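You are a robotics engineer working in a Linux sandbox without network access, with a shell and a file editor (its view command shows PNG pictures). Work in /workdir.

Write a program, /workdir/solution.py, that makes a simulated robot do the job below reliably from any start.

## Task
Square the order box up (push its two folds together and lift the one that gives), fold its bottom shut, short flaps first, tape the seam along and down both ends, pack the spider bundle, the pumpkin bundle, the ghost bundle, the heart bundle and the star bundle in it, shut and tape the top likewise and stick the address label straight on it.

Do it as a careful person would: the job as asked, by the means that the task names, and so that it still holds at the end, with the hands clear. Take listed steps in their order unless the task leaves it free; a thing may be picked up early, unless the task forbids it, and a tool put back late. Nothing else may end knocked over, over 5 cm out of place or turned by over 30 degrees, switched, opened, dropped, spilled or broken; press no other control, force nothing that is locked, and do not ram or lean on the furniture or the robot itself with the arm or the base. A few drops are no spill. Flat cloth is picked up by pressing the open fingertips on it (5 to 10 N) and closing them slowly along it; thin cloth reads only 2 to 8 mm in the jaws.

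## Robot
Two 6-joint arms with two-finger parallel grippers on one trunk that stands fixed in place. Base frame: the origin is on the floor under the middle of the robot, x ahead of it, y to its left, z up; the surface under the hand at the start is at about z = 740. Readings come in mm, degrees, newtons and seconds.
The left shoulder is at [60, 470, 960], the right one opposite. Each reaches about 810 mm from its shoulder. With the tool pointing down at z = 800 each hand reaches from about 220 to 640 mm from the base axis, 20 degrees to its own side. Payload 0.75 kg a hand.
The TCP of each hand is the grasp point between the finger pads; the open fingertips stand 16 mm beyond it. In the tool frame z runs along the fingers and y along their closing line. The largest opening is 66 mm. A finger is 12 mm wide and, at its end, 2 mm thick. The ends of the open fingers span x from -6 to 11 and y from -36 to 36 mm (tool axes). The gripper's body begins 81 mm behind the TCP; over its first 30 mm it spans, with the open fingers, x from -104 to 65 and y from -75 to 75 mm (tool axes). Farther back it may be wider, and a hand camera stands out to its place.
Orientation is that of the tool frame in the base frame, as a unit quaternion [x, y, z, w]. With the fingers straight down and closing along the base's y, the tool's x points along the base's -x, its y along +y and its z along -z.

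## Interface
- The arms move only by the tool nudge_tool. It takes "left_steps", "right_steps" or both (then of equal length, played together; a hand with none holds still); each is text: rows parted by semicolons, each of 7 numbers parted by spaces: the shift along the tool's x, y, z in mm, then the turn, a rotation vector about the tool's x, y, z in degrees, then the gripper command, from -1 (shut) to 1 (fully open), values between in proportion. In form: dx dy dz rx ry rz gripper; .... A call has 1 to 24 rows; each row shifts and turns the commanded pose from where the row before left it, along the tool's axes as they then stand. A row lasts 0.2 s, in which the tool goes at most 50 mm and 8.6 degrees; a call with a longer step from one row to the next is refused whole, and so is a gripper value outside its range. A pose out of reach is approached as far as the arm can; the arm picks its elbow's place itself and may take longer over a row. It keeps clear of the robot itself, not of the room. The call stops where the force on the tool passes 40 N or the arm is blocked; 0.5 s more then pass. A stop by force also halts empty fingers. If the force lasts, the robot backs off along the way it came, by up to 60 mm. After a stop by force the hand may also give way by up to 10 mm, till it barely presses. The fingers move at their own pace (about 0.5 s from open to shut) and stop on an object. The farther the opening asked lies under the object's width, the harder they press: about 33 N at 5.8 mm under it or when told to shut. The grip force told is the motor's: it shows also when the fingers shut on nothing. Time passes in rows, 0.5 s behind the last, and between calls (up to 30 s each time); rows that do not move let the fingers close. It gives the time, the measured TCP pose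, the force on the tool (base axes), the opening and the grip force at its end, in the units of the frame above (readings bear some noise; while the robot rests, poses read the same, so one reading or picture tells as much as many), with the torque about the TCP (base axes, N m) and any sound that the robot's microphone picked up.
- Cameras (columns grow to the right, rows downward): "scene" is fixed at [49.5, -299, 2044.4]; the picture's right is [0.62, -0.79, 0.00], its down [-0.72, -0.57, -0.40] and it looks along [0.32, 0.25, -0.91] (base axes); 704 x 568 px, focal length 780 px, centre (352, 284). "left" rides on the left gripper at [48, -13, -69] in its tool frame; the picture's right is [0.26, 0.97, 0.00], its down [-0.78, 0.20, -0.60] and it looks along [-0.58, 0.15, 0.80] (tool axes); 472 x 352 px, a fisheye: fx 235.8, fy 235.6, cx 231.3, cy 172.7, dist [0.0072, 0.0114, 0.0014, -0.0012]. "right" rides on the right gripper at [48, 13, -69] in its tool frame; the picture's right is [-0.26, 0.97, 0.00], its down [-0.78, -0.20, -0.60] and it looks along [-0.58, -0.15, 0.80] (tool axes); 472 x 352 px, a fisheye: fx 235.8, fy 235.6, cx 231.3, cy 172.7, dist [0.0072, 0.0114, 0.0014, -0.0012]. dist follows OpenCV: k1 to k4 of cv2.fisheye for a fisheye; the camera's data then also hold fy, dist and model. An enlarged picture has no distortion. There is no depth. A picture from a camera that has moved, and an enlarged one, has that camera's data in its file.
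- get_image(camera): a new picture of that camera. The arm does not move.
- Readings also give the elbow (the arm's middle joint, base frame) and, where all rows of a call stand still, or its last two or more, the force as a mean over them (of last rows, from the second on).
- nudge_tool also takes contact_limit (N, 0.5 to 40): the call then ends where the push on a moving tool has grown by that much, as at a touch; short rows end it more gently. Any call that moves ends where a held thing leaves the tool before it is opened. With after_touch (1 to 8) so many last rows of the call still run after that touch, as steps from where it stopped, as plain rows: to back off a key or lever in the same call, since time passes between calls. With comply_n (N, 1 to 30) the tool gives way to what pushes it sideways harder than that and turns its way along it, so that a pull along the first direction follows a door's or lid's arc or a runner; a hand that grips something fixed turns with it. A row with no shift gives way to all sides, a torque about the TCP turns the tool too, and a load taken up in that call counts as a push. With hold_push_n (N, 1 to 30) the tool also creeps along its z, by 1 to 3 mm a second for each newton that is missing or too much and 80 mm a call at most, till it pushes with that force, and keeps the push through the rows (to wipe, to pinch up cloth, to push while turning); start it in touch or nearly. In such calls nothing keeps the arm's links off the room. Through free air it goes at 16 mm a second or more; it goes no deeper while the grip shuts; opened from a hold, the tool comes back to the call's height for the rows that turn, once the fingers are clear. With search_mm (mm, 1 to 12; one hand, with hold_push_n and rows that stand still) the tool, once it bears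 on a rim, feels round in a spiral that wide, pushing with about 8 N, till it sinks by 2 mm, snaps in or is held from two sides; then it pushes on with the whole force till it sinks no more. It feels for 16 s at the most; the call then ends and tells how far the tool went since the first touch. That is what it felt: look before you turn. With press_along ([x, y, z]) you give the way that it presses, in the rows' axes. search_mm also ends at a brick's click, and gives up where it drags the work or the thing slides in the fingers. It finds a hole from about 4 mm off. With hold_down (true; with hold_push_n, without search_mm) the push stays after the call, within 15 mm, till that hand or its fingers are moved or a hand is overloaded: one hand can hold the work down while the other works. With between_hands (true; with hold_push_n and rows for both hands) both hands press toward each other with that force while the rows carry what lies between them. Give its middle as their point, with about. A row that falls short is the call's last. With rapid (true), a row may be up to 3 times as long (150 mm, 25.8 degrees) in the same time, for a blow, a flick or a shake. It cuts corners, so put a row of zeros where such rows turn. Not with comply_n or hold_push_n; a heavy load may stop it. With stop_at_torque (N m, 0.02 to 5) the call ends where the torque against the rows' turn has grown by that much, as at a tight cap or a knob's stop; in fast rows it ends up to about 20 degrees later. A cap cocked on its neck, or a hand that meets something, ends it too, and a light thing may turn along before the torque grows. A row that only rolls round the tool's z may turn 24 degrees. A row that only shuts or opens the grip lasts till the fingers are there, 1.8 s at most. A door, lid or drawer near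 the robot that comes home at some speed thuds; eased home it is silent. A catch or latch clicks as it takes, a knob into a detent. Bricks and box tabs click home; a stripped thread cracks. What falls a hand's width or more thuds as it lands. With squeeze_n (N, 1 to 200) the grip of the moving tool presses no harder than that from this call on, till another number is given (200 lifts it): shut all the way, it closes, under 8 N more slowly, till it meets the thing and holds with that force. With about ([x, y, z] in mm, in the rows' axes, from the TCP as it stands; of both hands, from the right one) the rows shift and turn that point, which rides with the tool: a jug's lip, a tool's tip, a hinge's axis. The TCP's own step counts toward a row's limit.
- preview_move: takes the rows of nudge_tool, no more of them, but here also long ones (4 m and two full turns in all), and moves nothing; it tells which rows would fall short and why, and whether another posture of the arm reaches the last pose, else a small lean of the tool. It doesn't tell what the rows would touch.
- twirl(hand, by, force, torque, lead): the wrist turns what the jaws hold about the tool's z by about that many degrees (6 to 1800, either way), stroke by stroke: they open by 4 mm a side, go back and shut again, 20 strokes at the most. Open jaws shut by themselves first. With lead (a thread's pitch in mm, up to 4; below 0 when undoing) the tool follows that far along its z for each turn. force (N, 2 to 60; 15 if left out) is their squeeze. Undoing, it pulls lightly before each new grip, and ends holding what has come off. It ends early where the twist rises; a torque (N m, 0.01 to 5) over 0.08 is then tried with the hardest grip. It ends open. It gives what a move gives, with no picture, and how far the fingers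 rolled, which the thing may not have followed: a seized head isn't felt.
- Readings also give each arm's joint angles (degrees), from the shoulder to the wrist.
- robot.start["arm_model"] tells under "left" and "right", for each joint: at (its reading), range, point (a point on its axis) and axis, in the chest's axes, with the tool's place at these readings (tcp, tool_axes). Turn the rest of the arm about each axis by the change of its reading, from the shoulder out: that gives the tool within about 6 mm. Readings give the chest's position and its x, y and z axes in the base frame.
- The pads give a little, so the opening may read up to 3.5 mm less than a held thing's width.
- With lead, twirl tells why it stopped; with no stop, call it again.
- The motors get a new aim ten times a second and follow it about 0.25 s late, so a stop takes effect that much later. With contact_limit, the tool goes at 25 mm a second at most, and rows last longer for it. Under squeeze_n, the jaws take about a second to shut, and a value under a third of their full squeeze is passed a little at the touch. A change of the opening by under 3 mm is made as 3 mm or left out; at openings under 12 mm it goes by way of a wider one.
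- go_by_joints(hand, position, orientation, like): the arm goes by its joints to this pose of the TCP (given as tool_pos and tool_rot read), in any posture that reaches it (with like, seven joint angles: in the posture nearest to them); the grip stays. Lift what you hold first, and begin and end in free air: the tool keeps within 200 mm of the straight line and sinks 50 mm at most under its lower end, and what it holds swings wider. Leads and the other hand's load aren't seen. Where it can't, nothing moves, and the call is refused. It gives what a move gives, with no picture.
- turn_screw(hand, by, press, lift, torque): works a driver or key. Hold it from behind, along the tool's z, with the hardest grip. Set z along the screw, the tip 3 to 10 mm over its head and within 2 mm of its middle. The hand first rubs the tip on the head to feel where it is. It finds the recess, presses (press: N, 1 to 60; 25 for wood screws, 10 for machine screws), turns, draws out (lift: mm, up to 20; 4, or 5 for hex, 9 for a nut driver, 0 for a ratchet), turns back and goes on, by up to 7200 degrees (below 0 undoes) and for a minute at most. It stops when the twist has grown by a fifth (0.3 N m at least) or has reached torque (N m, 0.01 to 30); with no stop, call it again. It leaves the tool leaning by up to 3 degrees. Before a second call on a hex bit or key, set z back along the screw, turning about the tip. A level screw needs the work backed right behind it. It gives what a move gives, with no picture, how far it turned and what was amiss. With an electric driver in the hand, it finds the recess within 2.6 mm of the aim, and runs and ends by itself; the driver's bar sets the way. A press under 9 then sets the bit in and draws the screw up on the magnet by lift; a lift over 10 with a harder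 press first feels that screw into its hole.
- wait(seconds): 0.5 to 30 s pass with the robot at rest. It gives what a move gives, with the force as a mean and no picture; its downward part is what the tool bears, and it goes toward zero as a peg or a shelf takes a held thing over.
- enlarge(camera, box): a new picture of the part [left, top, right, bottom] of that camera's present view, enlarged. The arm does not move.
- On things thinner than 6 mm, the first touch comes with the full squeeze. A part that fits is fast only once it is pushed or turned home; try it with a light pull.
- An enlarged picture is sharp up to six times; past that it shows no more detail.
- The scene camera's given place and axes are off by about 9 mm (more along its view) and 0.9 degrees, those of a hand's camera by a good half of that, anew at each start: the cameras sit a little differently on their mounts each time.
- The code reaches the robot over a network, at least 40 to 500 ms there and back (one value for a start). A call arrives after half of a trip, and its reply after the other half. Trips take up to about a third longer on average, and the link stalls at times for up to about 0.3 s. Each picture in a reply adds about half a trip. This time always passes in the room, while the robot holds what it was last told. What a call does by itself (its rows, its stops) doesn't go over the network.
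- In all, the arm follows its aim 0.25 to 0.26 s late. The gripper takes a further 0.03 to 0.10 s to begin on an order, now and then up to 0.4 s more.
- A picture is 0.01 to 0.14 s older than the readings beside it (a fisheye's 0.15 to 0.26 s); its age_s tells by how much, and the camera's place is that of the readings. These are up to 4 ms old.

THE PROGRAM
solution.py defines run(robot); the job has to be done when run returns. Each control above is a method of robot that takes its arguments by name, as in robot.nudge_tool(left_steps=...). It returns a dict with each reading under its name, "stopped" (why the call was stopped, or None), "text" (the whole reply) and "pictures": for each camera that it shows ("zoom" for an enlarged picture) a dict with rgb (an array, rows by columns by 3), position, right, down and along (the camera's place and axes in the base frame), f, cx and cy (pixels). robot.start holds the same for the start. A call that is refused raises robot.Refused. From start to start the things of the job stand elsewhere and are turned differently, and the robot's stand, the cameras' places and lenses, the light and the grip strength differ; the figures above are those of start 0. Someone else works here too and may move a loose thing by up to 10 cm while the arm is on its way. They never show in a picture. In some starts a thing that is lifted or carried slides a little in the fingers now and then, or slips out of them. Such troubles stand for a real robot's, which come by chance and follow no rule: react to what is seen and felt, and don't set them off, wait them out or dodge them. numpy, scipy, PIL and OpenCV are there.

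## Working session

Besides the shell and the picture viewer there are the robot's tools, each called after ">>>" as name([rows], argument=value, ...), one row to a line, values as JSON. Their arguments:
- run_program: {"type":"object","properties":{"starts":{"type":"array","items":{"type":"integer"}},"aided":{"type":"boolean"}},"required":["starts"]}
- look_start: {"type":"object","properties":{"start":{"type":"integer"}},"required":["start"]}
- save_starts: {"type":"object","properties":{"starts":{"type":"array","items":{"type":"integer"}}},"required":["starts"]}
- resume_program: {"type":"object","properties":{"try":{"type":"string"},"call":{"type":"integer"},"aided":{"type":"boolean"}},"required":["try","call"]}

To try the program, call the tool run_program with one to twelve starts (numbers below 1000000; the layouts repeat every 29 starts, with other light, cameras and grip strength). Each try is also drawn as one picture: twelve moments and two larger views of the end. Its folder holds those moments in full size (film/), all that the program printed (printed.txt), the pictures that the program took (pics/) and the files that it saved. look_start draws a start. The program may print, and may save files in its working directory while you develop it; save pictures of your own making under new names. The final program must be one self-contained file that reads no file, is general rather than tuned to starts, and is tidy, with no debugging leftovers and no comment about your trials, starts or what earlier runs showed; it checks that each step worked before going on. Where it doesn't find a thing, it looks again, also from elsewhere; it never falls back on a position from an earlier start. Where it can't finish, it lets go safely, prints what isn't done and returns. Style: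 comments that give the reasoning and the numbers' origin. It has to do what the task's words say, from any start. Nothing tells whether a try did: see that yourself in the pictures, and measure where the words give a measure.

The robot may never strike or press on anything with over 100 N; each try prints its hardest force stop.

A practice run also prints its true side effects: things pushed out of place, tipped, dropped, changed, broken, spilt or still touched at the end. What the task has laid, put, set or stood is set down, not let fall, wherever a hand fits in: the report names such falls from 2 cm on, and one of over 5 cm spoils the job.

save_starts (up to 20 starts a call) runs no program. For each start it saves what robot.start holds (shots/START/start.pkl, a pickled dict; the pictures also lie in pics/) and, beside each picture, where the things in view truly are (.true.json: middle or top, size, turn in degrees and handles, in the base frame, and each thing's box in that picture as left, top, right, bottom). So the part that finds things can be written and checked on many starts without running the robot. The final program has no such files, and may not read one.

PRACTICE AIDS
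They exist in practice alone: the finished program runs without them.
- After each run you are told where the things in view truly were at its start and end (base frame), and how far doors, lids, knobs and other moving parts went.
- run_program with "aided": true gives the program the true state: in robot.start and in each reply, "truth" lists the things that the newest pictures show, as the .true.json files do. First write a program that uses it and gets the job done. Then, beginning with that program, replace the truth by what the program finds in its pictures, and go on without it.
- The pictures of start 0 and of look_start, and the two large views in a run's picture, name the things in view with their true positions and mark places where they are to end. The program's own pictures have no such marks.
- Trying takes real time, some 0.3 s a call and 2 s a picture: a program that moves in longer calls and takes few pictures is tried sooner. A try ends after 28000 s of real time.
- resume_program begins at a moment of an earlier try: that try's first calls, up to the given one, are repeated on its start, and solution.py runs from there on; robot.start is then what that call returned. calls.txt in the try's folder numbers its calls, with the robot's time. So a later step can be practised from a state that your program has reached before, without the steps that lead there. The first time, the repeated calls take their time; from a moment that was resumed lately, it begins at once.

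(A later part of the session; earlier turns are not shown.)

```bash
cd /workdir; sed -n 430,860p src/6_job.py
```

```text
        self.box.lying, self.place = False, self.stand
        self.see('scene', 'right', moved=(40, 15), shear=8, flaps=5)

    # ------------------------------------------------------------ shutting

    def lock_square(self):
        """A short flap that leans in by 16 degrees keeps the tube square, but only a square tube lets it in.
        So both are gripped, which squares it, and the right one is bent in while the left hand makes way."""
        self.to(**{hand: pose.but(gap=50) for hand, pose in astride_short_flaps(self.top, 12, 115).items()})
        self.see('left', 'right', 'scene', moved=(4, 1), shear=3)
        top = self.top
        self.go(**astride_short_flaps(top, 8, 88))
        self.go(mm=12, **astride_short_flaps(top, 4, 50))
        self.grip(left=0, right=0)
        peek()
        self.go(deg=4, touching=True, **both([astride_short_flaps(top, angle, 50) for angle in (10, 20, 30, 42)]))
        peek()
        self.grip(left=OPEN, right=OPEN)
        self.go(**astride_short_flaps(top, 25, 115))
        self.box.shear, self.box.flaps = 89, np.array([0, 17, 0, -17.0])
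        self.see('left', 'right', 'scene', moved=(20, 8), shear=3, flaps=(3, 8, 3, 8))

    def fold_short_flaps(self, most=130):
        """Card springs back by some 55 degrees, so the flaps are pushed on into the box. Both go at once: one
        alone would slide the box."""
        begin = dict(zip(HANDS, self.box.flaps[[3, 1]]))
        self.to(**{hand: on_short_flap(self.top, hand, begin[hand], 18).moved(45 * Z) for hand in HANDS})
        self.see('left', 'right', moved=(4, 1))
        top = self.top
        self.go(**{hand: on_short_flap(top, hand, begin[hand], 12) for hand in HANDS})
        path = [{hand: on_short_flap(top, hand, begin[hand] + (40 - begin[hand]) * t) for hand in HANDS} for t in (0, 0.25, 0.5, 0.75)]
        path += [{hand: on_short_flap(top, hand, angle) for hand in HANDS} for angle in range(40, most + 1, 10)]
        self.go(mm=6, touching=True, **both(path[:7]))
        peek()
        self.go(mm=6, touching=True, **both(path[7:]))
        peek()
        self.call('wait', seconds=20)
        self.go(mm=8, touching=True, **both([{hand: on_short_flap(top, hand, angle, 1) for hand in HANDS} for angle in range(most - 10, 59, -10)]))
        self.go(**{hand: on_short_flap(top, hand, 50, 25).moved(40 * Z) for hand in HANDS})
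        self.box.flaps = np.array([0, 76, 0, 76.0])
        self.see('left', 'right', 'scene', moved=(20, 8), flaps=(3, 6, 3, 6))

    def fold_long_flaps(self):
        """The long flaps jam on short ones that stand up at all. So the right hand holds these down until the far
        flap lies over them, and then fetches the near one."""
        self.to(left=on_long_flap(self.top, 'left', 0, 50), right=between_short_flaps(self.top, 85, 33))
        self.see('left', 'right', 'scene', moved=(4, 1))
        top = self.top
        self.go(right=between_short_flaps(top, 60, 33))
        self.settle('right')
        self.go(mm=10, right=between_short_flaps(top, 1, 33))
        self.grip(right=60)
        self.go(mm=5, touching=True, right=between_short_flaps(top, -15, 60))
        peek()
        self.go(left=on_long_flap(top, 'left', 0, 10))
        self.go(mm=5, touching=True, left=[on_long_flap(top, 'left', angle, force=force)
                                           for angle, force in ((3, 10), (10, 10), (20, 10), (30, 10), (42, 6))])
        peek()
        self.grip(right=33)
        self.go(mm=15, right=between_short_flaps(top, 100, 33).moved(-13 * top.e))
        self.box.flaps = np.array([0, 88, 42, 88.0])
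        self.to(right=on_long_flap(top, 'right', 0, 35))
        self.go(right=on_long_flap(top, 'right', 0, 10))
        self.go(mm=5, touching=True, right=[on_long_flap(top, 'right', angle, force=10) for angle in (3, 10, 20, 30)])
        peek()
        self.go(mm=6, touching=True, **both([{hand: on_long_flap(top, hand, angle, force=6) for hand in HANDS} for angle in (45, 54, 62, 71, 80, 90)]))
        peek()
        self.call('wait', seconds=15)
        self.go(mm=10, touching=True, **{hand: on_long_flap(top, hand, 90, 80).moved(35 * side * top.e) for hand, side in SIDE.items()})
        self.box.flaps = np.array([45, 88, 45, 88.0])
        self.see('left', 'right', 'scene', moved=(20, 8), flaps=(10, 2, 10, 2))

    # ------------------------------------------------------------ taping

    def take_gun(self):
        arm = self.arm['right']
        self.to(right=at_handle(self.gun, 190).moved(-20 * heading(self.gun[2])).but(gap=54))
        self.go(right=arm.aim.but(R=arm.aim.R @ spin(1, 25)))
        view = self.view('right')
        self.gun = refine([view], HANDLE.plus(HUB), red_like, self.gun)
        shot(view, at_place(HANDLE.plus(HUB), self.gun)); log('gun', self.gun, true_thing('red tape gun'))
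        self.go(right=[at_handle(self.gun, up) for up in (110, 55)])
        self.settle('right')
        self.go(mm=12, right=at_handle(self.gun))
        self.settle('right', mm=2)
        self.grip(right=0)
        self.go(mm=8, rest=3, touching=True, right=at_handle(self.gun, 110))
        self.go(mm=20, right=at_handle(self.gun, 320))
        self.hold_gun(HANGING)

    def hold_gun(self, grasp):
        arm, self.grasp = self.arm['right'], grasp
        arm.contact = grasp.p + grasp.R @ ROLLER
        arm.load = gun_balls(grasp)

    def see_gun(self, mm, deg):
        """Measure how the gun sits in the fingers. The left camera looks along the seam, the scene camera across it."""
        arm, grasp = self.arm['right'], self.grasp
        tool, load, arm.load = arm.pose, arm.load, None
        views = [self.view('left', masked=()), self.view('scene', tool.p + tool.R @ arm.contact)]
        arm.load = load

        def changed(x):
            R = turn(x[3:]) @ grasp.R
            return Pose(grasp.p + x[:3] + (grasp.R - R) @ ROLLER / 4, R)

        def solids_at(x):
            return TAPE.placed(*changed(x)[:2]).placed(tool.p, tool.R)

        fit = fit_outline(views, solids_at, lambda x: [view.eye for view in views], tape_like, np.zeros(6),
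                          np.diag([mm, mm / 2, mm, deg, deg, deg]) ** 2)
        [shot(view, solids_at(fit.x)) for view in views]; log('gunfit', fit.good, fit.points, '%.2f' % fit.share, fit.x)
        if fit.share > 0.3:
            self.hold_gun(changed(fit.x))
        log('roller', self.roller(), true_roller(self))
        return fit.good

    def roller(self):
        """Where the roller's axis is by the readings: (u, e, z) from the middle of the shut flaps' surface."""
        arm, top = self.arm['right'], self.top
        return (arm.pose.p + arm.pose.R @ arm.contact - top.at(0, 0, 1.5 * CARD)) @ np.column_stack([top.u, top.e, Z])

    def hold_flaps(self):
        self.to(left=across_seam(self.top, 110))
        self.settle('left')
        self.see('left', 'scene', moved=(4, 1), flaps=(5, 1, 5, 1))
        top = self.top
        self.go(mm=8, touching=True, left=[across_seam(top, 60), across_seam(top, 0, 5), across_seam(top, 0, 17)])
        self.box.flaps = np.full(4, 90.0)
        self.see('left', 'scene', moved=(10, 4), flaps=1)

    def twist_gun(self, deg):
        """The handle has 6 degrees of play to either side in the fingers, which a push on the roller takes up."""
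        R = self.grasp.R @ spin(2, deg + math.degrees(math.asin(self.grasp.R[1, 0])))
        self.hold_gun(Pose(self.grasp.p + (self.grasp.R - R) @ (32 * X), R))

    def roll(self, u, z, lean=8, push=(0, 0), skew=(0, 0)):
        """Bring the roller's axis there. The tape's pull and the joints' friction put it off by up to 15 mm, which
        the readings show, so the aim is corrected. Where the roller presses, the aim follows it instead: the push is
        right only if it is reckoned from where the card is met."""
        self.sounds = []
        pressed = np.array([push[0], 0, push[1]]) != 0
        self.sunk = self.sunk * pressed
        for _ in range(3):
            top = self.top._replace(c=self.top.at(*(self.drift + self.sunk)))
            self.go(mm=6, deg=3, touching=True, right=with_roller(top, self.grasp, u, z, lean, push, skew))
            miss = self.roller() - [u, 0, z] - self.sunk
            self.drift = np.clip(self.drift - 0.7 * miss * ~pressed, -20, 20)
            self.sunk = np.clip(self.sunk + 0.7 * miss * pressed, -12, 12)
            if norm(miss * [1, 1.7, 1]) < 5:
                break
        log('roll', (u, z, lean, push), self.roller(), self.drift, self.sunk, true_roller(self), self.sounds)

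    def tape_start(self):
        self.hold_gun(HANGING)
        self.drift = self.sunk = ZERO
        self.to(right=with_roller(self.top, self.grasp, 110, 70))
        self.go(right=with_roller(self.top, self.grasp, 100, 35))
        self.see_gun(9, 4)
        self.go(right=with_roller(self.top, self.grasp, 100, 28))
        self.see_gun(4, 2)
        self.go(right=[with_roller(self.top, self.grasp, *point) for point in ((150, 30), (145, -45, -6))])

    def tape_first(self):
        wall = HALF_LONG + CARD + ROLLER_RADIUS
        self.roll(wall + 10, -50, -6)
        self.twist_gun(6)
        for z in (-52, -28, -4):
            self.roll(wall, z, 0, (-4, 0))
        self.roll(wall + 2, 28)
        self.roll(90, 28)
        self.see_gun(4, 3)
        for u in (88, 52):
            self.roll(u, 12, push=(0, -4.5))

    def tape_rest(self):
        top = self.top
        self.go(mm=10, touching=True, left=[across_seam(top, 0), across_seam(top, 45)])
        self.go(left=beside_seam(top, 40))
        self.go(mm=8, touching=True, left=[beside_seam(top, 0), beside_seam(top, 0, 17)])
        self.look('scene', moved=(6, 2), flaps=1)
        for u, lean in ((10, 8), (-30, 15), (-70, 25), (-102, 35)):
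            self.roll(u, 12, lean, (0, -4.5))

    def tape_end(self):
        wall = HALF_LONG + CARD + ROLLER_RADIUS
        self.roll(-108, 26, 50)
        self.twist_gun(0)
        self.roll(-wall - 10, 18, 62)
        self.roll(-wall - 8, 2, 66)
        self.twist_gun(-6)
        for z in (-10, -30, -52):
            self.roll(-wall, z, 61, (4.5, 0))
        self.view('scene', self.top.c)

    def tape_cut(self):
        wall = HALF_LONG + CARD + ROLLER_RADIUS
        top = self.top
        for lean in (48, 38, 28):
            self.roll(-wall, -52, lean, (3, 0))
        self.roll(-wall - 30, -50, 30)
        self.roll(-wall - 100, -10, 20)
        self.roll(-wall - 70, 70)
        self.go(mm=10, left=[beside_seam(top, 0), beside_seam(top, 60)])

    def put_gun_back(self):
        arm = self.arm['right']
        self.to(right=laying_gun(self.gun, HANG).moved(130 * Z).but(gap=0))
        self.go(mm=10, right=laying_gun(self.gun, HANG).moved(40 * Z))
        self.go(mm=6, touching=True, right=[laying_gun(self.gun, hang) for hang in np.linspace(HANG, 0, 7)])
        peek(); log('gun', self.gun, true_thing('red tape gun'))
        self.grip(right=54)
        arm.load, arm.contact = None, ZERO
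        self.go(right=at_handle(self.gun, 130))
        peek(); log('gun', self.gun, true_thing('red tape gun'))

    def tape_shows(self):
        """Whether the tape runs all along the seam and at least 35 mm down both ends."""
        self.to(**at_corners(Site.of(self.place, self.top.c[2] + 25), out=50))
        views = [self.view(camera, self.top.c) for camera in (*HANDS, 'scene')]
        fit_box(self.rig, self.box, views, moved=(10, 4), flaps=3)
        top, end = self.top, HALF_LONG + CARD
        parts = [(views, [(u, e, 1.5 * CARD) for u in range(-100, 101, 20) for e in (-12, 12)]),
                 (views[:1], [(-end, e, z) for z in range(-5, -66, -10) for e in (-12, 12)]),
                 (views[1:2], [(end, e, z) for z in range(-5, -66, -10) for e in (-12, 12)])]
        for seen, spots in parts:
            points = np.array([[top.at(*spot) for spot in spots]])
            for view in seen:
                say('tape', view.camera[0], ''.join('?' if v != v else str(min(9, max(0, int(7 * v)))) for v in log_ratio(view.sample(view.pixels(points)), 1, 2)[0]))

    def take_corners(self, z, slope, force):
        self.to(**at_corners(Site.of(self.place, z + 60), slope, out=50))
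        self.see('left', 'right', 'scene', moved=(6, 2), flaps=2)
        site = Site.of(self.place, z)
        self.go(**at_corners(site, slope, out=20))
        self.settle(*HANDS, mm=3)
        self.go(mm=4, touching=True, rest=2, **both([at_corners(site, slope), at_corners(site, slope, force=force)]))

    def leave_corners(self, site, slope, rolled, up):
        self.go(mm=5, touching=True, **at_corners(site, slope, rolled, out=5))
        self.go(mm=12, **both([at_corners(site._replace(c=site.c + rise * Z), slope, rolled, out=35) for rise in (5, up)]))

    def slide_box(self, new):
        """Shift the box between both hands, when its flaps are folded and give no hold."""
        if norm((new - self.place) * [1, 1, 2]) < 10:
            return
        z = self.top.c[2] - 35
        self.take_corners(z, 50, 6)
        self.go(mm=6, deg=2, touching=True, **both([at_corners(Site.of(place, z), force=6) for place in np.linspace(self.place, new, 4)]))
        self.leave_corners(Site.of(new, z), 50, 0, 90)
        self.place = new
        self.see('left', 'right', 'scene', moved=(15, 6), flaps=4)

    def turn_over(self):
        """Hold the box between both hands and roll it over in the air, where its flaps swing clear of all."""
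        self.choose_packing()
        new = self.choose_landing()
        site, slope, _ = turning_over(self.place, new)[0]
        self.take_corners(site.c[2], slope, 10)
        path = turning_over(self.place, new)
        for first in range(0, len(path), 9):
            self.go(mm=12, deg=4, touching=True, **both([at_corners(*step, force=13) for step in path[first:first + 9]]))
            peek()
        self.leave_corners(*path[-1], 130)
        self.box.far_flaps, self.box.flaps, self.place = 90, np.zeros(4), new
        self.see('left', 'right', 'scene', moved=(20, 8), flaps=4)

    # ------------------------------------------------------------ packing

    def carry_open_box(self, new):
        """Lift it a little by its short flaps and set it down at the new place."""
        if norm(new - self.place) < 10:
            return
        self.to(**{hand: pose.but(gap=50) for hand, pose in by_short_flaps(self.top, 75).items()})
        self.see('left', 'right', 'scene', moved=(4, 1))
        old, poses = self.place.copy(), by_short_flaps(self.top)
        self.go(mm=10, touching=True, **poses)
        self.grip(left=0, right=0)
        path = [(old, 14)] + [(place, 14) for place in np.linspace(old, new, 6)[1:]] + [(new, -1)]
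        self.go(mm=10, deg=4, touching=True, **{hand: [carried(pose, old, place).moved(up * Z) for place, up in path] for hand, pose in poses.items()})
        peek()
        self.grip(left=50, right=50)
        self.place = new
        self.go(mm=12, **by_short_flaps(self.top, 75))
        self.see('left', 'right', 'scene', moved=(15, 6), flaps=6)

    def locate_bundles(self, bundles):
        """Their places and the heights of their tops, which depend on whether they lie on the board or on the table."""
        self.park(*HANDS)
        view = self.view('scene', np.array([*self.board[:2], TABLE + 30]))
        for bundle, place in find_bundles([view], bundles, self.board, BOARD_TOP + BUNDLE_HEIGHT).items():
            on_board = at_place(BOARD, self.board).distance(np.array([*place[:2], TABLE + 5])) < 5
            z = (BOARD_TOP if on_board else TABLE) + BUNDLE_HEIGHT
            self.bundles[bundle] = refine_bundle(view, bundle, place, z), z
            log('locate', bundle.name, self.bundles[bundle], true_thing(bundle.name + ' bundle'))

    def take_bundle(self, hand, bundle, place, grip):
        """grip gives the hand's pose for a place of the bundle. The hand's own camera has the last word."""
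        arm, pose = self.arm[hand], grip(place)
        self.to(**{hand: pose.moved(-75 * pose.R[:, 2])})
        self.settle(hand, mm=3)
        view = self.view(hand)
        place = refine_bundle(view, bundle, place, pose.p[2] + GRIP_DEPTH)
        log('seen', bundle.name, place, true_thing(bundle.name + ' bundle')); shot_bundle(view, bundle, place, pose.p[2] + GRIP_DEPTH)
        pose = grip(place)
        self.go(mm=15, **{hand: pose.moved(-30 * pose.R[:, 2])})
        self.settle(hand)
        self.go(mm=8, **{hand: pose})
        self.grip(**{hand: 0})
        log('width', arm.width, true_thing(bundle.name + ' bundle'))
        arm.load = np.array([[0, 0, 3, 42.0]])
        self.go(mm=15, **{hand: arm.aim.moved(70 * Z)})
        log('held', arm.width, true_thing(bundle.name + ' bundle'))

    def set_down(self, hand, pose, up):
        self.go(mm=15, touching=True, **{hand: pose.moved(15 * Z)})
        self.go(mm=5, touching=True, **{hand: pose})
        self.grip(**{hand: OPEN})
        self.arm[hand].load = None
        self.go(mm=15, **{hand: self.arm[hand].aim.moved(up * Z)})

    def hand_over(self, bundle, place, z):
        """The left hand brings a bundle to the spot, leaning as far as its reach asks for. Gives its place there."""
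        things = Solids.of([PLATE]).plus(self.box.panels(self.place))

        def taking(place, flip, lean, tilt):
            return at_bundle(Site.of(place + [0, 0, bundle.closing + flip], z), lean, tilt)

        def leaving(flip, lean):
            return at_bundle(Site.of(self.spot + [0, 0, flip], TABLE + BUNDLE_HEIGHT - 1), lean).but(gap=0)

        def worth(flip, lean, tilt, spot_flip):
            """A tilt takes up some of the opening, which has only 11 mm to spare."""
            pose = taking(place, flip, lean, tilt)
            ease = self.ease([('left', pose), ('left', pose.moved(70 * Z)), ('left', leaving(spot_flip, lean))], things)
            return min(ease, 9) - abs(tilt) / 5 - abs(lean - PACKING_LEAN) / 20

        flip, lean, tilt, spot_flip = max(itertools.product((0, 180), (0, 12, 23, 35), range(-20, 21, 5), (0, 180)), key=lambda how: worth(*how))
        log('how', flip, lean, tilt, spot_flip, worth(flip, lean, tilt, spot_flip))
        self.take_bundle('left', bundle, place, lambda place: taking(place, flip, lean, tilt))
        self.to(left=leaving(spot_flip, lean).moved(75 * Z))
        self.settle('left', mm=3)
        self.set_down('left', leaving(spot_flip, lean), 90)
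        self.to(left=Pose(np.array([340, 280, 950.0]), frame(-Z, x=Y)))
        return self.spot + [0, 0, spot_flip - flip - bundle.closing]

    def stow(self, bundle, place):
        def grip(place):
            """A long bundle is taken off its middle, to keep it from the wall."""
            site = Site.of(place + [0, 0, bundle.closing + flip], TABLE + BUNDLE_HEIGHT)
            return at_bundle(site, PACKING_LEAN).moved(-max(0, bundle.length / 2 - 33) * site.e)

        flip = 180 * (cos(place[2] + bundle.closing - self.spot[2]) < 0)
        self.take_bundle('right', bundle, place, grip)
        self.to(right=in_slot(self.place, bundle.slot).moved(190 * Z).but(gap=0))
        self.see('right', 'scene', moved=(4, 1))
        slot = in_slot(self.place, bundle.slot).but(gap=0)
        self.go(right=slot.moved(160 * Z))
        self.settle('right')
        self.go(mm=15, right=slot.moved(70 * Z))
        self.settle('right')
        self.set_down('right', slot, 190)
        peek(); log('stowed', true_in_box(self, bundle.name + ' bundle'))

    def pack(self, bundle):
        place, z = self.bundles[bundle]
        self.stow(bundle, self.hand_over(bundle, place, z))

    def ready_to_pack(self):
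        self.carry_open_box(self.packing)
        self.bundles = {}
        self.locate_bundles(BUNDLES)

    # ------------------------------------------------------------ the label

    def choose_labelling(self):
        def ease_at(place, near):
            top = Site.of(place, self.top.c[2])
            label = label_site(top)
            poses = [('right', pinching(label, *point)) for point in ((-36, 3), (-20, 70), (-75, 15))]
            poses += [('left', on_label(label, u, e)) for u in (-50, 50) for e in (-22, 22)]
            poses += at_corners(top._replace(c=top.at(0, 0, -35)), out=20).items()
            fetching = [('right', pinching(Site.of(self.label, LABEL_HEIGHT), u, 0, gap=30)) for u in (-36, -65)]
            return min(self.ease(poses, near), self.ease(fetching, self.box.panels(place)))

        return self.best_place(ease_at, self.place, range(325, 436, 10), range(-180, -29, 10), range(-70, -20, 7), stay=True)

    def take_label(self):
        view = self.look_from('right', np.array([*self.label[:2], LABEL_HEIGHT]), 210, steep=60)
        self.label = refine_label(view, self.label, LABEL_HEIGHT)
        shot(view, at_place(LABEL, self.label)); log('label', self.label, true_thing('address label'))
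        label = Site.of(self.label, LABEL_HEIGHT)
        self.to(right=pinching(label, -70, 60, gap=30))
        self.go(mm=15, right=pinching(label, -65, 0, gap=30))
        self.settle('right')
        self.go(mm=8, right=pinching(label, -36, 4, gap=30))
        self.grip(right=0)
        self.go(mm=6, touching=True, right=[pinching(label, u, up) for u, up in ((-32, 25), (-25, 55), (-25, 110))])
        self.view('right'); peek(); log('label', true_thing('address label'))

    def lay_label(self):
        label = label_site(self.top)
        self.to(right=pinching(label, -10, 110), left=on_label(label, 110, 0, 60))
        self.go(mm=10, right=pinching(label, -14, 68))
        self.view('left'); log('label', true_thing('address label'))
        self.go(mm=6, touching=True, right=[pinching(label, u, up) for u, up in ((-24, 42), (-32, 22), (-36, 8))])
        self.go(left=on_label(label, 15, 0, 15))
        self.go(mm=5, touching=True, left=[on_label(label, 15, 0), on_label(label, 15, 0, 0, 6)])
        self.go(rest=3, touching=True, right=pinching(label, -36, 9, gap=12))
        self.go(mm=6, touching=True, right=[pinching(label, u, up, gap=12) for u, up in ((-60, 9), (-75, 25))])
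        self.park('right')
        log('label', true_thing('address label'))
        for e in (0, -20, 20):
            for u in (-44, 44):
                self.go(mm=10, touching=True, left=[on_label(label, 0, e, 6), on_label(label, 0, e, 0, 5), on_label(label, u, e, 0, 5), on_label(label, u, e, 8)])
        self.go(left=on_label(label, 60, 0, 70))
        self.park('left')
        view = self.view('scene', label.c)
        say('label', refine_label(view, np.r_[label.c[:2], yaw_of(label.u)], label.c[2]), self.place, true_thing('address label'), true_box())

    def steps(self):
        shut = [('short', self.fold_short_flaps), ('long', self.fold_long_flaps), ('slide', lambda: self.slide_box(self.choose_taping())),
                ('gun', self.take_gun), ('hold', self.hold_flaps), ('t0', self.tape_start), ('t1', self.tape_first), ('t2', self.tape_rest), ('t3', self.tape_end),
                ('cut', self.tape_cut), ('back', self.put_gun_back), ('check', self.tape_shows)]
        return [('find the things', self.survey), ('choose', lambda: setattr(self, 'stand', self.choose_stand(TABLE + 163.5))), ('square', self.square_up), ('stand', self.stand_up),
                ('lock', self.lock_square), *shut, ('turn', self.turn_over), ('ready', self.ready_to_pack),
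                *[(bundle.name, lambda bundle=bundle: self.pack(bundle)) for bundle in BUNDLES],
                ('to stand', lambda: self.carry_open_box(self.choose_stand(self.top.c[2]))), *shut,
                ('slide', lambda: self.slide_box(self.choose_labelling())), ('label', self.take_label), ('lay', self.lay_label)]
```

```bash
cd /workdir; cat src/2_vision.py; cat dev/hooks.py
```

```text
# ---------------------------------------------------------------- pictures

class View:
    """A picture with its lens. An 'eye' is the camera's Pose, its axes right, down and along."""

    def __init__(self, camera, picture):
        self.camera = camera
        self.rgb = balanced(cv2.GaussianBlur(picture['rgb'].astype(np.float32), (0, 0), 0.7))
        u, _, v = np.linalg.svd(np.column_stack([picture['right'], picture['down'], picture['along']]))
        self.told = Pose(np.array(picture['position'], float), u @ v)
        self.focal = np.array([picture['f'], picture.get('fy', picture['f'])])
        self.centre = np.array([picture['cx'], picture['cy']])
        self.bulge = [*picture['dist'][::-1], 1] if picture.get('model') == 'fisheye' else None
        self.eye = self.told
        self.joints, self.play = None, 0
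        self.free = np.ones(self.rgb.shape[:2], np.float32)

    def pixels(self, points, eye=None):
        eye = eye or self.eye
        d = (points - eye.p) @ eye.R
        if self.bulge is None:
            return self.centre + self.focal * d[..., :2] / np.maximum(d[..., 2:], 1)
        r = norm(d[..., :2])[..., None] + 1e-9
        t = np.minimum(np.arctan2(r, d[..., 2:]), 1.6)
        return self.centre + self.focal * d[..., :2] / r * t * np.polyval(self.bulge, t * t)

    def rays(self, pixels, eye=None):
        a = (pixels - self.centre) / self.focal
        r = norm(a)[..., None] + 1e-9
        t = np.arctan(r)
        if self.bulge is not None:
            for _ in range(4):
                t = np.minimum(r, 1.6) / np.polyval(self.bulge, t * t)
        return np.concatenate([a / r * np.sin(t), np.cos(t)], axis=-1) @ (eye or self.eye).R.T

    def hide(self, points, grow):
        """Mark the hull of these points as showing the robot."""
        hull = np.zeros(self.free.shape, np.uint8)
        cv2.fillConvexPoly(hull, cv2.convexHull(self.pixels(points, self.told).round().astype(np.int32)), 1)
        self.free[cv2.dilate(hull, np.ones((grow, grow), np.uint8)) > 0] = 0

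    def hide_balls(self, middles, radii):
        off = middles - self.eye.p
        for px, size, ahead in zip(self.pixels(middles), radii / norm(off), unit(off) @ self.eye.R[:, 2]):
            if ahead > 0.2:
                cv2.circle(self.free, tuple(px.round().astype(int)), int(self.focal[0] * min(size, 0.8)), 0, -1)

    def sample(self, pixels):
        """Colours at an array of pixels; NaN outside the picture and on the robot."""
        pixels = pixels.astype(np.float32)
        colour, free = (cv2.remap(image, pixels[..., 0], pixels[..., 1], cv2.INTER_LINEAR) for image in (self.rgb, self.free))
        return np.where(free[..., None] > 0.99, colour, np.nan)


def log_ratio(rgb, a, b):
    """Ratios of channels hardly change with shade; the 8 grey levels calm the noise in the dark."""
    return np.log((rgb[..., a] + 8) / (rgb[..., b] + 8))


def balanced(rgb):
    """Take out colour cast and exposure: what is bright and nearly grey, mostly the table, becomes a grey of 140."""
    some = rgb[::4, ::4].reshape(-1, 3)
    grey = some[(np.abs(log_ratio(some, 0, 2)) < 0.26) & (some.min(1) > 85)]
    if len(grey) < 200:
        return rgb
    brightness = grey.mean(1, keepdims=True)
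    return rgb / np.median(grey / brightness, axis=0) * (140 / np.median(brightness))


def ramp(value, low, high):
    return np.clip((value - low) / (high - low), 0, 1)


def card_like(rgb):
    """ln(red/blue) is within 0.15 of zero for the grey table, and 0.5 to 1 for card."""
    return ramp(log_ratio(rgb, 0, 2), 0.05, 0.55)


def red_like(rgb):
    """The gun's red falls off from red to green only; card and orange cloth fall off evenly down to blue."""
    return ramp(log_ratio(rgb, 0, 1) - log_ratio(rgb, 1, 2), 0.2, 0.6)


def tape_like(rgb):
    """ln(green/blue) is about 0.4 for card and over 1 for the orange tape."""
    return ramp(log_ratio(rgb, 1, 2), 0.4, 0.9)


def paper_like(rgb):
    return ramp(rgb.min(-1), 100, 175)


def board_like(rgb):
    """Darker than the table, or coloured like a bundle."""
    return np.maximum(1 - ramp(rgb.mean(-1), 88, 118), ramp(log_ratio(rgb, 0, 2), 0.1, 0.3))


class Outline(NamedTuple):
    """Points on a model's outline: on which solid, where on it, and their pixels and outward normals."""
    solid: np.ndarray
    spot: np.ndarray
    pixel: np.ndarray
    normal: np.ndarray

    def points(self, solids):
        return solids.middle[self.solid] + (solids.axes[self.solid] @ self.spot[..., None])[..., 0]

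    def only(self, keep):
        return Outline(*(column[keep] for column in self))


def outline_of(solids, view, eye, spacing=8):
    """Sample every edge of the solids, and keep what has solid on one side in the picture and none on the other."""
    rows = []
    for k, half in enumerate(solids.half):
        for a in range(3):
            n = int(2 * half[a] / spacing)
            for signs in itertools.product((-1, 1), repeat=2):
                spot = np.roll(np.column_stack([(np.arange(n) * 2 + 1) / max(n, 1) - 1, np.tile(signs, (n, 1))]), a, axis=1)
                rows.append(np.column_stack([np.full(n, k), np.full(n, a), spot * half]))
    rows = np.vstack(rows)
    solid, axis = rows[:, :2].astype(int).T
    points = Outline(solid, rows[:, 2:], None, None).points(solids)
    pixel = view.pixels(points, eye)
    normal = unit((view.pixels(points + solids.axes[solid, :, axis], eye) - pixel)[:, ::-1] * [1, -1] + 1e-9)
    line = Outline(solid, rows[:, 2:], pixel, normal).only(np.isfinite(view.sample(pixel[None])[0, :, 0]))
    if not len(line.solid):
        return line
    probes = line.pixel[:, None] + np.array([-4, -0.4, 0.4, 4])[:, None] * line.normal[:, None]
    covered = np.isfinite(solids.depth(eye.p, view.rays(probes, eye)))
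    inward = (covered == [0, 0, 1, 1]).all(1)
    line.normal[inward] *= -1
    return line.only(inward | (covered == [1, 1, 0, 0]).all(1))


def find_edges(view, line, likeness, reach):
    """Move each outline point along its normal to the nearest step from the thing to something else."""
    s = np.arange(-reach - 3, reach + 3.1, 0.5)
    rgb = view.sample(line.pixel[:, None] + s[:, None] * line.normal[:, None])
    windows = np.lib.stride_tricks.sliding_window_view(rgb, 13, axis=1)
    inner, outer = windows[..., :4].mean(-1), windows[..., -4:].mean(-1)
    step = np.nan_to_num(likeness(inner) - likeness(outer)) > 0.4
    # The edge lies where the colour is halfway between both sides: the area under the profile tells where.
    change = (inner - outer)[..., None]
    share = ((windows - outer[..., None]) * change).sum(2) / ((change ** 2).sum(2) + 1e-6)
    off = np.nan_to_num(share.sum(-1) / 2 - 3.25, nan=9)
    cost = np.where(step & (np.abs(off) < 0.6), np.abs(s[6:-6] + off), np.inf)
    rows, best = np.arange(len(cost)), cost.argmin(1)
    found = line._replace(pixel=line.pixel + (s[6:-6][best] + off[rows, best])[:, None] * line.normal)
    return found.only(np.isfinite(cost[rows, best]))


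class Fit(NamedTuple):
    x: np.ndarray
    covariance: np.ndarray
    points: int         # outline points in sight
    share: float        # the part of them that lies on an edge in the picture
    surprise: float     # how far the result is from the prior, as a squared Mahalanobis distance

    @property
    def good(self):
        return self.points > 25 and self.share > 0.6 and self.surprise < 60


def fit_outline(views, solids_at, eyes_at, likeness, prior, covariance, start=None, reaches=(20, 13, 8, 5, 3, 3)):
    """Bring a model's outline onto the edges in the views, weighed against a Gaussian prior on its parameters.

    The search for edges narrows from round to round, and what stays far off counts less and less.
    """
    x = np.array(prior if start is None else start, float)
    information = np.linalg.inv(covariance)
    for reach in reaches:
        solids, eyes = solids_at(x), eyes_at(x)
        lines = [outline_of(solids, view, eye) for view, eye in zip(views, eyes)]
        edges = [find_edges(view, line, likeness, reach) if len(line.solid) else line for view, line in zip(views, lines)]

        def misses(x):
            solids = solids_at(x)
            return np.concatenate([((view.pixels(edge.points(solids), eye) - edge.pixel) * edge.normal).sum(1)
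                                   for view, eye, edge in zip(views, eyes_at(x), edges)])

        miss = misses(x)
        slope = np.column_stack([(misses(x + 0.01 * e) - miss) / 0.01 for e in np.eye(len(x))])
        scale, step = max(reach / 4, 0.8), np.zeros(len(x))
        for _ in range(6):
            weight = 1 / (1 + ((miss + slope @ step) / scale) ** 2) / max(scale, 2) ** 2
            normal = slope.T @ (slope * weight[:, None]) + information
            step = -np.linalg.solve(normal, slope.T @ (weight * miss) + information @ (x - prior))
        x += step
    points = sum(len(line.solid) for line in lines)
    share = (np.abs(miss + slope @ step) < 1.5).sum() / max(points, 1)
    return Fit(x, np.linalg.inv(normal), points, share, (x - prior) @ information @ (x - prior))


def rough_shift(views, solids, middle, likeness, mm, deg):
    """Try shifts and turns of a thing on the table; gives (x, y, yaw) of the one whose outline shows best."""
    shifts = np.linspace(-mm, mm, 2 * math.ceil(mm / 7) + 1)
    shifts = np.array(list(itertools.product(shifts, shifts, [0])))
    yaws = np.linspace(-deg, deg, 2 * math.ceil(deg / 4) + 1)
    score = -0.02 * (norm(shifts) / mm)[None] - 0.02 * np.abs(yaws / deg)[:, None]
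    for view in views:
        line = outline_of(solids, view, view.eye, 16)
        if len(line.solid) < 5:
            continue
        points = line.points(solids)
        # Probes 6 mm to either side of the outline, fixed to the thing, bridge the gaps of the grid.
        aside = view.rays(line.pixel + line.normal) - view.rays(line.pixel)
        for i, yaw in enumerate(yaws):
            inner, outer = (likeness(view.sample(view.pixels(
                (points + side * unit(aside) - middle) @ spin(2, yaw).T + middle + shifts[:, None]))) for side in (-6, 6))
            score[i] += np.nan_to_num(inner - outer).mean(1)
    i, j = np.unravel_index(score.argmax(), score.shape)
    return np.array([*shifts[j, :2], yaws[i]])


class Plan:
    """Views laid onto a level plane, so that lengths and angles on it can be read off."""

    def __init__(self, views, middle, size, mm):
        self.mm, self.origin = mm, np.array([middle[0] - size[0] / 2, middle[1] - size[1] / 2, middle[2]])
        i, j = np.meshgrid(np.arange(0, size[0], mm), np.arange(0, size[1], mm))
        points = self.points = self.origin + np.stack([i, j, 0 * i], axis=-1)
        self.rgb, best = np.full(points.shape, np.nan, np.float32), np.zeros(i.shape)
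        for view in views:
            # Each point is taken from the view that looks down on it most steeply.
            rgb, steep = view.sample(view.pixels(points)), unit(view.eye.p - points)[..., 2]
            better = np.isfinite(rgb[..., 0]) & (steep > best)
            self.rgb[better], best[better] = rgb[better], steep[better]

    def point(self, column, row):
        return self.origin + [column * self.mm, row * self.mm, 0]

    def best_match(self, image, polygons, yaws, rim=14, depth=200, within=math.inf):
        """Place (x, y, yaw) and score (1 at best) where the image is 0 on a rim round the polygons, and 1 that deep in.
        It is sought within so many mm of the plan's middle."""
        image = np.nan_to_num(2 * image - 1).astype(np.float32)
        allowed = (norm(self.points - self.points.mean((0, 1))) < within).astype(np.uint8)
        r = int((max(norm(polygon).max() for polygon in polygons) + rim) / self.mm) + 2
        inside = np.zeros((8 * r + 4, 8 * r + 4), np.uint8)         # drawn four times as fine
        for polygon in polygons:
            cv2.fillPoly(inside, [(4 * (polygon / self.mm + r) + 1.5).round().astype(np.int32)], 1)
        around = (cv2.distanceTransform(1 - inside, cv2.DIST_L2, 5) < 4 * rim / self.mm) & (inside == 0)
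        inside = inside * (cv2.distanceTransform(inside, cv2.DIST_L2, 5) < 4 * depth / self.mm)
        kernel = cv2.resize(8 * (inside / inside.sum() - around / around.sum()), None, fx=0.25, fy=0.25, interpolation=cv2.INTER_AREA)
        best = (None, -2)
        for yaw in yaws:
            turned = cv2.warpAffine(kernel, cv2.getRotationMatrix2D((r, r), -float(yaw), 1), kernel.shape)
            _, score, _, at = cv2.minMaxLoc(cv2.filter2D(image, -1, turned, borderType=cv2.BORDER_CONSTANT), allowed)
            if score > best[1]:
                best = (np.array([*self.point(*at)[:2], yaw]), score)
        return best


def at_place(solids, place):
    return solids.placed(np.array([*place[:2], 0]), spin(2, place[2]))


def refine(views, solids, likeness, place):
    """The place (x, y, yaw) of a thing from its outline, starting some mm off; None if the outline does not show."""
    fit = fit_outline(views, lambda x: at_place(solids, x), lambda x: [view.eye for view in views], likeness,
                      place, np.diag([15.0, 15.0, 6.0]) ** 2, reaches=(13, 8, 5, 3, 3))
    return fit.x if fit.good else None


# ---------------------------------------------------------------- what is known of the robot's errors and the box

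# Where the top corner of an open finger shows in its camera, on the plane of the fingertips (tool axes).
FINGER_CORNER = np.array([8.2, 33.6, 0.0])


class Rig:
    """One Gaussian estimate of the errors in the readings, and of where the box stands.

    The box has known sizes and stands on a known table, so every picture of it measures the camera's true pose.
    For each arm: offsets of the six joints, shift and turn of the shoulder, shift and turn of the camera's mount.
    The spreads follow the robot's description (some mm, and 2 to 6 degrees at the hand, mostly from the wrist).
    """
    PART = {'left': np.arange(18), 'right': np.arange(18, 36), 'scene': np.arange(36, 42), 'box': np.arange(42, 45)}
    ARM_SPREAD = [0.8, 0.6, 0.6, 2.2, 1.8, 1.8, 4, 4, 4, 0.5, 0.8, 0.3, 4, 4, 4, 0.4, 0.4, 0.4]
    PLAY = 0.25     # degrees by which each joint may lie off its reading from one picture to the next

    def __init__(self):
        self.x = np.zeros(45)
        self.covariance = np.diag(np.array(2 * self.ARM_SPREAD + [9, 9, 14, 0.6, 0.6, 0.6] + [100, 100, 30], float) ** 2)

    def tool(self, hand, q, x=None):
        """Where the fingertips truly are when the joints read q."""
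        error = (self.x if x is None else x)[self.PART[hand]]
        pose, base = forward(hand, q + error[:6]), turn(error[9:12])
        return Pose(SHOULDER[hand] + error[6:9] + base @ (pose.p - SHOULDER[hand]), base @ pose.R)

    def joints(self, hand, pose):
        """What the joints will read when the fingertips truly are at this pose; None if it is out of reach."""
        error = self.x[self.PART[hand]]
        back = turn(-error[9:12])
        q = inverse(hand, Pose(SHOULDER[hand] + back @ (pose.p - SHOULDER[hand] - error[6:9]), back @ pose.R))
        return None if q is None else q - error[:6]

    def eye(self, view, x=None, play=0):
        error = (self.x if x is None else x)[self.PART[view.camera]]
        if view.camera == 'scene':
            return Pose(view.told.p + error[:3], turn(error[3:]) @ view.told.R)
        read, true = forward(view.camera, view.joints), self.tool(view.camera, view.joints + play, x)
        return Pose(true.p + true.R @ (read.R.T @ (view.told.p - read.p) + error[12:15]),
                    true.R @ turn(error[15:]) @ read.R.T @ view.told.R)

    def update(self, miss, spread):
        """A Kalman step: miss(x) would be zero but for noise of that spread. An unlikely miss is left out."""
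        now = miss(self.x)
        slope = np.column_stack([(miss(self.x + 0.01 * e) - now) / 0.01 for e in np.eye(len(self.x))])
        weight = np.linalg.inv(slope @ self.covariance @ slope.T + spread ** 2 * np.eye(len(now)))
        if now @ weight @ now < 25:
            gain = self.covariance @ slope.T @ weight
            self.x -= gain @ now
            self.covariance -= gain @ slope @ self.covariance

    def see_fingers(self, views):
        """The open fingers' top corners tell how the camera sits. Only the fingers are dark in all of the views."""
        view, read = views[0], forward(views[0].camera, views[0].joints)
        brightest = np.max([v.rgb.mean(-1) / np.percentile(v.rgb, 75) for v in views], axis=0).astype(np.float32)
        for side in (-1, 1):
            spots = np.stack(np.meshgrid(np.arange(-8, 22, 0.2), side * np.arange(20, 50, 0.2), 0, indexing='ij'), -1)[:, :, 0]
            pixels = view.pixels(read.p + spots @ read.R.T, view.told).astype(np.float32)
            shade = cv2.remap(brightest, pixels[..., 0], pixels[..., 1], cv2.INTER_LINEAR)
            dark = shade < np.percentile(shade, (3, 80)).mean()
            corner = pixels[dark][(spots[dark] @ [1, -0.2 * side, 0]).argmax()]

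            def miss(x):
                tool = self.tool(view.camera, view.joints, x)
                return view.pixels(tool.p + tool.R @ (FINGER_CORNER * [1, side, 1]), self.eye(view, x)) - corner
            self.update(miss, 1.2)


# The box, as measured in the pictures: inside 220 x 150, walls 90 high, flaps 75 long, card 3.5 thick.
# The long flaps are hinged one thickness farther out than the short ones, so that they lie on top.
HALF_LONG, HALF_WIDE, CARD, FLAP = 110.0, 75.0, 3.5, 75.0
LONG_HINGE, SHORT_HINGE = 46.5, 42.75       # from the walls' middle
FLAT = 2.0                                  # the angle between the walls of the flat box


class Box:
    """The box's shape. Its x runs along the long walls and its z toward the end that is being worked on.

    The flaps' angles (0 straight, 90 shut) go round: long at -y, short at +x, long at +y, short at -x.
    """

    def __init__(self):
        self.lying = True
        self.shear = FLAT
        self.flaps = np.zeros(4)
        self.far_flaps = 0.0

    @staticmethod
    def upright():
        """Square and open, standing on its shut bottom."""
        box = Box()
        box.lying, box.shear, box.far_flaps = False, 90.0, 90.0
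        return box

    def axes(self, yaw):
        return spin(2, yaw) @ spin(0, 90 if self.lying else 0)

    def middle(self, place, shear=None):
        """A lying box is placed by its lowest wall, which stays put while the others swing."""
        if self.lying:
            swing = heading(self.shear if shear is None else shear) * HALF_WIDE
            return np.array([*place[:2], TABLE + CARD]) + self.axes(place[2]) @ swing
        return np.array([*place[:2], TABLE + LONG_HINGE + max(FLAP * cos(self.far_flaps) - 0.8, CARD / 2)])

    def panels(self, place, change=np.zeros(8)):
        """Walls and flaps at (x, y, yaw); change: of height, two tilts, shear and the four flaps."""
        shear = self.shear + change[3]
        across, items = heading(shear), []
        sides = ((-HALF_WIDE * across, X, HALF_LONG, LONG_HINGE), (HALF_LONG * X, across, HALF_WIDE, SHORT_HINGE),
                 (HALF_WIDE * across, -X, HALF_LONG, LONG_HINGE), (-HALF_LONG * X, -across, HALF_WIDE, SHORT_HINGE))
        for (inner, along, half, hinge), angle in zip(sides, self.flaps + change[4:]):
            out = np.array([along[1], -along[0], 0])
            wall = inner + out * CARD / 2
            items.append((wall, np.array([along, -out, Z]).T, (half + 1, CARD / 2, hinge - 0.5)))
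            for end, a in ((Z, angle), (-Z, self.far_flaps)):
                way, face = end * cos(a) - out * sin(a), out * cos(a) + end * sin(a)
                items.append((wall + end * hinge + way * (FLAP - 0.6) / 2, np.array([along, face, way]).T,
                              (half - 2, CARD / 2, (FLAP - 0.6) / 2)))
        return Solids.of(items).placed(self.middle(place, shear) + change[0] * Z,
                                       turn([change[1], change[2], 0]) @ self.axes(place[2]))


def fit_box(rig, box, views, moved=(0, 0), shear=1.0, flaps=3.0, tilt=0.4):
    """Fit the box in the views and, if it is found, improve the rig's estimate and the box's shape.

    moved: mm and degrees by which it may have slid; shear, flaps, tilt: the degrees by which these are unsure.
    If it does not fit well there, it is sought as far off as someone may have pushed it.
    """
    cameras = list(dict.fromkeys(view.camera for view in views))
    used = np.concatenate([Rig.PART[name] for name in ['box'] + cameras])
    n = len(used)
    extra = np.r_[0.7 + 2 * tilt, tilt, tilt, shear, np.broadcast_to(flaps, 4), np.repeat([Rig.PLAY + view.play for view in views], 6)]
    prior = np.r_[rig.x[used], 0 * extra]
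    cache = {}

    def solids_at(x):
        key = (*x[:3], *x[n:n + 8])
        if key not in cache:
            cache[key] = box.panels(x[:3], x[n:n + 8])
        return cache[key]

    def eyes_at(x):
        full = rig.x.copy()
        full[used] = x[:n]
        return [rig.eye(view, full, play) for view, play in zip(views, x[n + 8:].reshape(-1, 6))]

    def attempt(mm, deg):
        known = rig.covariance + np.diag(np.r_[np.zeros(42), mm, mm, deg] / 2) ** 2
        covariance = np.diag(np.r_[np.zeros(n), extra ** 2])
        covariance[:n, :n] = known[np.ix_(used, used)]
        start = prior.copy()
        if mm > 10:
            start[:3] += rough_shift(views, solids_at(prior), np.r_[prior[:2], 0], card_like, mm, deg)
        return fit_outline(views, solids_at, eyes_at, card_like, prior, covariance, start), known

    fit, known = attempt(*moved)
    if fit.share < 0.85 or not fit.good:
        fit, known = max((fit, known), attempt(120, 32), key=lambda found: found[0].good * found[0].share)
    if fit.good:
        # The rest of the estimate follows through its correlation with what was fitted.
        before = known[np.ix_(used, used)]
        gain = known[:, used] @ np.linalg.inv(before)
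        rig.x += gain @ (fit.x - prior)[:n]
        rig.covariance = known + gain @ (fit.covariance[:n, :n] - before) @ gain.T
        box.shear += fit.x[n + 3]
        box.flaps = box.flaps + fit.x[n + 4:n + 8]
        for view, eye in zip(views, eyes_at(fit.x)):
            view.eye = eye
    return fit


# ================================================================ development hooks
import pickle, glob, os, time, io, traceback
np.set_printoptions(precision=1, suppress=True, linewidth=220)
DEV = dict(stop=None, extra=None, overlay=False)
_G = globals()
class _P(pickle.Pickler):
    def persistent_id(s, o): return o.__name__ if isinstance(o, type) and _G.get(o.__name__) is o and o.__module__ == Pose.__module__ else None
class _U(pickle.Unpickler):
    def persistent_load(s, n): return _G[n]
def dump(o, f):
    with open(f, 'wb') as h: _P(h).dump(o)
def undump(f): return _U(open(f, 'rb')).load()
def log(*a):
    with open('log.txt', 'a') as f: print(Spy.n, *a, file=f)
def say(*a):
    log(*a)
    if re.search('FAILED|again|resumed', str(a)): print(Spy.n, *a)
class Spy:
    n = 0; truth = {}; last = None
    def __init__(s, robot):
        s.robot, s.start, s.Refused = robot, robot.start, robot.Refused
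        s.take(robot.start)
    def take(s, r):
        if r.get('truth'): Spy.truth = {t['name']: t for t in r['truth']}
        Spy.last = r
    def __getattr__(s, name):
        def call(**kw):
            r = getattr(s.robot, name)(**kw); Spy.n += 1; s.take(r)
            for line in r['text'].split('\n'):
                if re.search(r'heard|short|stopped:|blocked|reach', line) and not line.startswith('stops so'): log('  !!', line[:200])
            if r['stopped']: log('  STOP', r['stopped'][:150])
            return r
        return call
def true_box():
    T = Spy.truth; A, B = [], []
    ang = ' '.join('%s=%.0f' % (''.join(w[0] for w in n.split()[2:3 if 'wall' in n else 4]), t['now']) for n, t in sorted(T.items()) if n.startswith('order box') and 'now' in t)
    if 'order box' not in T: return ang
    t = T['order box']
    return 'front %s yaw %s tilt %s %s' % (np.array(t['centre']), t['yaw'], t['tilt'], ang)
def overlay(view, solids, name):
    im = np.clip(view.rgb, 0, 255).astype(np.uint8); im[view.free < 1, 2] //= 2
    line = outline_of(solids, view, view.eye, 5)
    for p in line.pixel: cv2.circle(im, tuple(p.round().astype(int)), 1, (0, 255, 0), -1)
    cv2.imwrite(name, im[..., ::-1])
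_fit_box = fit_box
def fit_box(rig, box, views, *a, **kw):
    f = _fit_box(rig, box, views, *a, **kw); place = rig.x[42:]
    log('  fit', '+'.join(v.camera[0] for v in views), 'ok ' if f.good else 'BAD', f.points, '%.2f s%.0f' % (f.share, f.surprise), place, 'shear %.0f' % box.shear, box.flaps.round(),
        '| wall', box.panels(place).middle[0], '| true', true_box())
    for v in views: overlay(v, box.panels(place), 'fit_%03d_%s.jpg' % (Spy.n, v.camera[0]))
    return f
_play = Motion.play
def play(self, paths, touching):
    try: _play(self, paths, touching)
    finally:
        fr = [f.name for f in traceback.extract_stack() if f.name not in ('go', 'play', 'run', '<module>')][-2:]
        log('/'.join(fr), ' | '.join('%s %s err %s F %s w %.0f q %s' % (h[0], a.pose.p.round().astype(int), a.pose.p - a.aim.p, a.force.round().astype(int), a.width, a.q.round().astype(int)) for h, a in self.arm.items() if h in paths))
Motion.play = play
def save(job, k):
    r = job.call('wait', seconds=0.5) if 'left_tool_pos' not in Spy.last else Spy.last
    dump(({n: v for n, v in vars(job).items() if n != 'robot'}, k, Spy.n, r['right_tool_pos']), 'state_%d_%.1f.pkl' % (Spy.n, r['time']))
def run(robot):
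    spy, k = Spy(robot), 0
    if robot.start.get('time', 1) > 0.01:
        fs = [f for f in glob.glob('/workdir/runs/*/state_[0-9]*_*.[0-9].pkl') if abs(float(f.split('_')[-1][:-4]) - robot.start['time']) < 6]
        f = min(sorted(fs, reverse=True), key=lambda f: norm(np.array(undump(f)[3]) - robot.start['right_tool_pos']) + abs(float(f.split('_')[-1][:-4]) - robot.start['time']))
        state, k, Spy.n, p = undump(f)
        print('mismatch', np.array(p) - robot.start['right_tool_pos'], robot.start['time'])
        job = Job.__new__(Job); vars(job).update(state, robot=spy); say('resumed', f); k = DEV.get('jump', {}).get(k, k); vars(job).pop('views', None)
    else:
        job = Job(spy)
    _G['JOB'] = job; marks = []; log('wall', time.strftime('%H:%M:%S'))
    if DEV.get('first'): DEV['first'](job)
    for k, (name, step) in list(enumerate(job.steps()))[k:]:
        log('=====', k, name); t = time.time()
        try: step()
        except Exception as e:
            say('FAILED', name, repr(e), [(f.name, f.lineno) for f in traceback.extract_tb(e.__traceback__)][-4:]); break
        save(job, k + 1); marks.append('%d@%d' % (k + 1, Spy.n))
        if k == DEV['stop']: break
    else: marks.append('DONE')
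    if DEV['extra']: DEV['extra'](job)
    log('wall', time.strftime('%H:%M:%S'), 'cpu %.0f' % time.process_time()); print(marks[-1] if marks else '')
def peek(tag=''):
    """truth only: a scene picture whose truth is logged"""
    if 'truth' in Spy.last:
        JOB.call('get_image', camera='scene'); log('  peek', tag, true_box())
def shot(view, solids):
    overlay(view, solids, 'fit_%03d_%s.jpg' % (Spy.n, view.camera[0]))
def true_thing(name):
    t = Spy.truth.get(name)
    return t and (t['centre'], t.get('handles'), t['yaw'], t['tilt'])
def true_roller(job):
    if 'truth' not in Spy.last: return ''
    JOB.call('get_image', camera='scene'); t = Spy.truth.get('red tape gun'); b = Spy.truth.get('order box')
    if not t or not b: return 'unseen'
    c, h = np.array(t['centre'], float), np.array(t['handles'][0], float)
    d = unit(c - h); gy = -job.arm['right'].pose.R[:, 1]; gz = unit(np.cross(d, gy)); gx = turn(-10.3 * gz) @ d
    r = c + 141.5 * gx - 50.5 * np.cross(gz, gx)
    top = job.top; u = heading(b['yaw']); u = u * np.sign(u @ top.u); e = np.cross(Z, u); m = np.array(b['centre']); m = m + 76.75 * e * np.sign((top.c - m) @ e) + 48 * Z
    return 'true %s boxoff %s' % ((r - m) @ np.column_stack([u, e, Z]), (m - top.c - 5.25 * Z) @ np.column_stack([u, e, Z]))
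def shot_bundle(view, bundle, place, z):
    im = np.clip(view.rgb, 0, 255).astype(np.uint8); im[view.free < 1, 2] //= 2
    P = np.c_[bundle.outline, np.zeros(len(bundle.outline))] @ spin(2, place[2]).T + [*place[:2], z]
    cv2.polylines(im, [view.pixels(P).round().astype(np.int32)], True, (0, 255, 0), 1)
    cv2.imwrite('fit_%03d_%s.jpg' % (Spy.n, view.camera[0]), im[..., ::-1])
def true_in_box(job, name):
    t, b = Spy.truth.get(name), Spy.truth.get('order box')
    if not t or not b: return 'unseen'
    top = job.top; u = heading(b['yaw']); u = u * np.sign(u @ top.u); e = np.cross(Z, u); m = np.array(b['centre']); m = m + 76.75 * e * np.sign((top.c - m) @ e)
    d = np.array(t['centre']) - m
    return 'u %.0f e %.0f z %s yaw %.0f tilt %s' % (d @ u, d @ e, t['foot_top_z'], t['yaw'] - yaw_of(u), t['tilt'])
def lean_log(hand, deg, pose):
    if deg > 3: log('  lean', hand, deg, pose.p.round())
```

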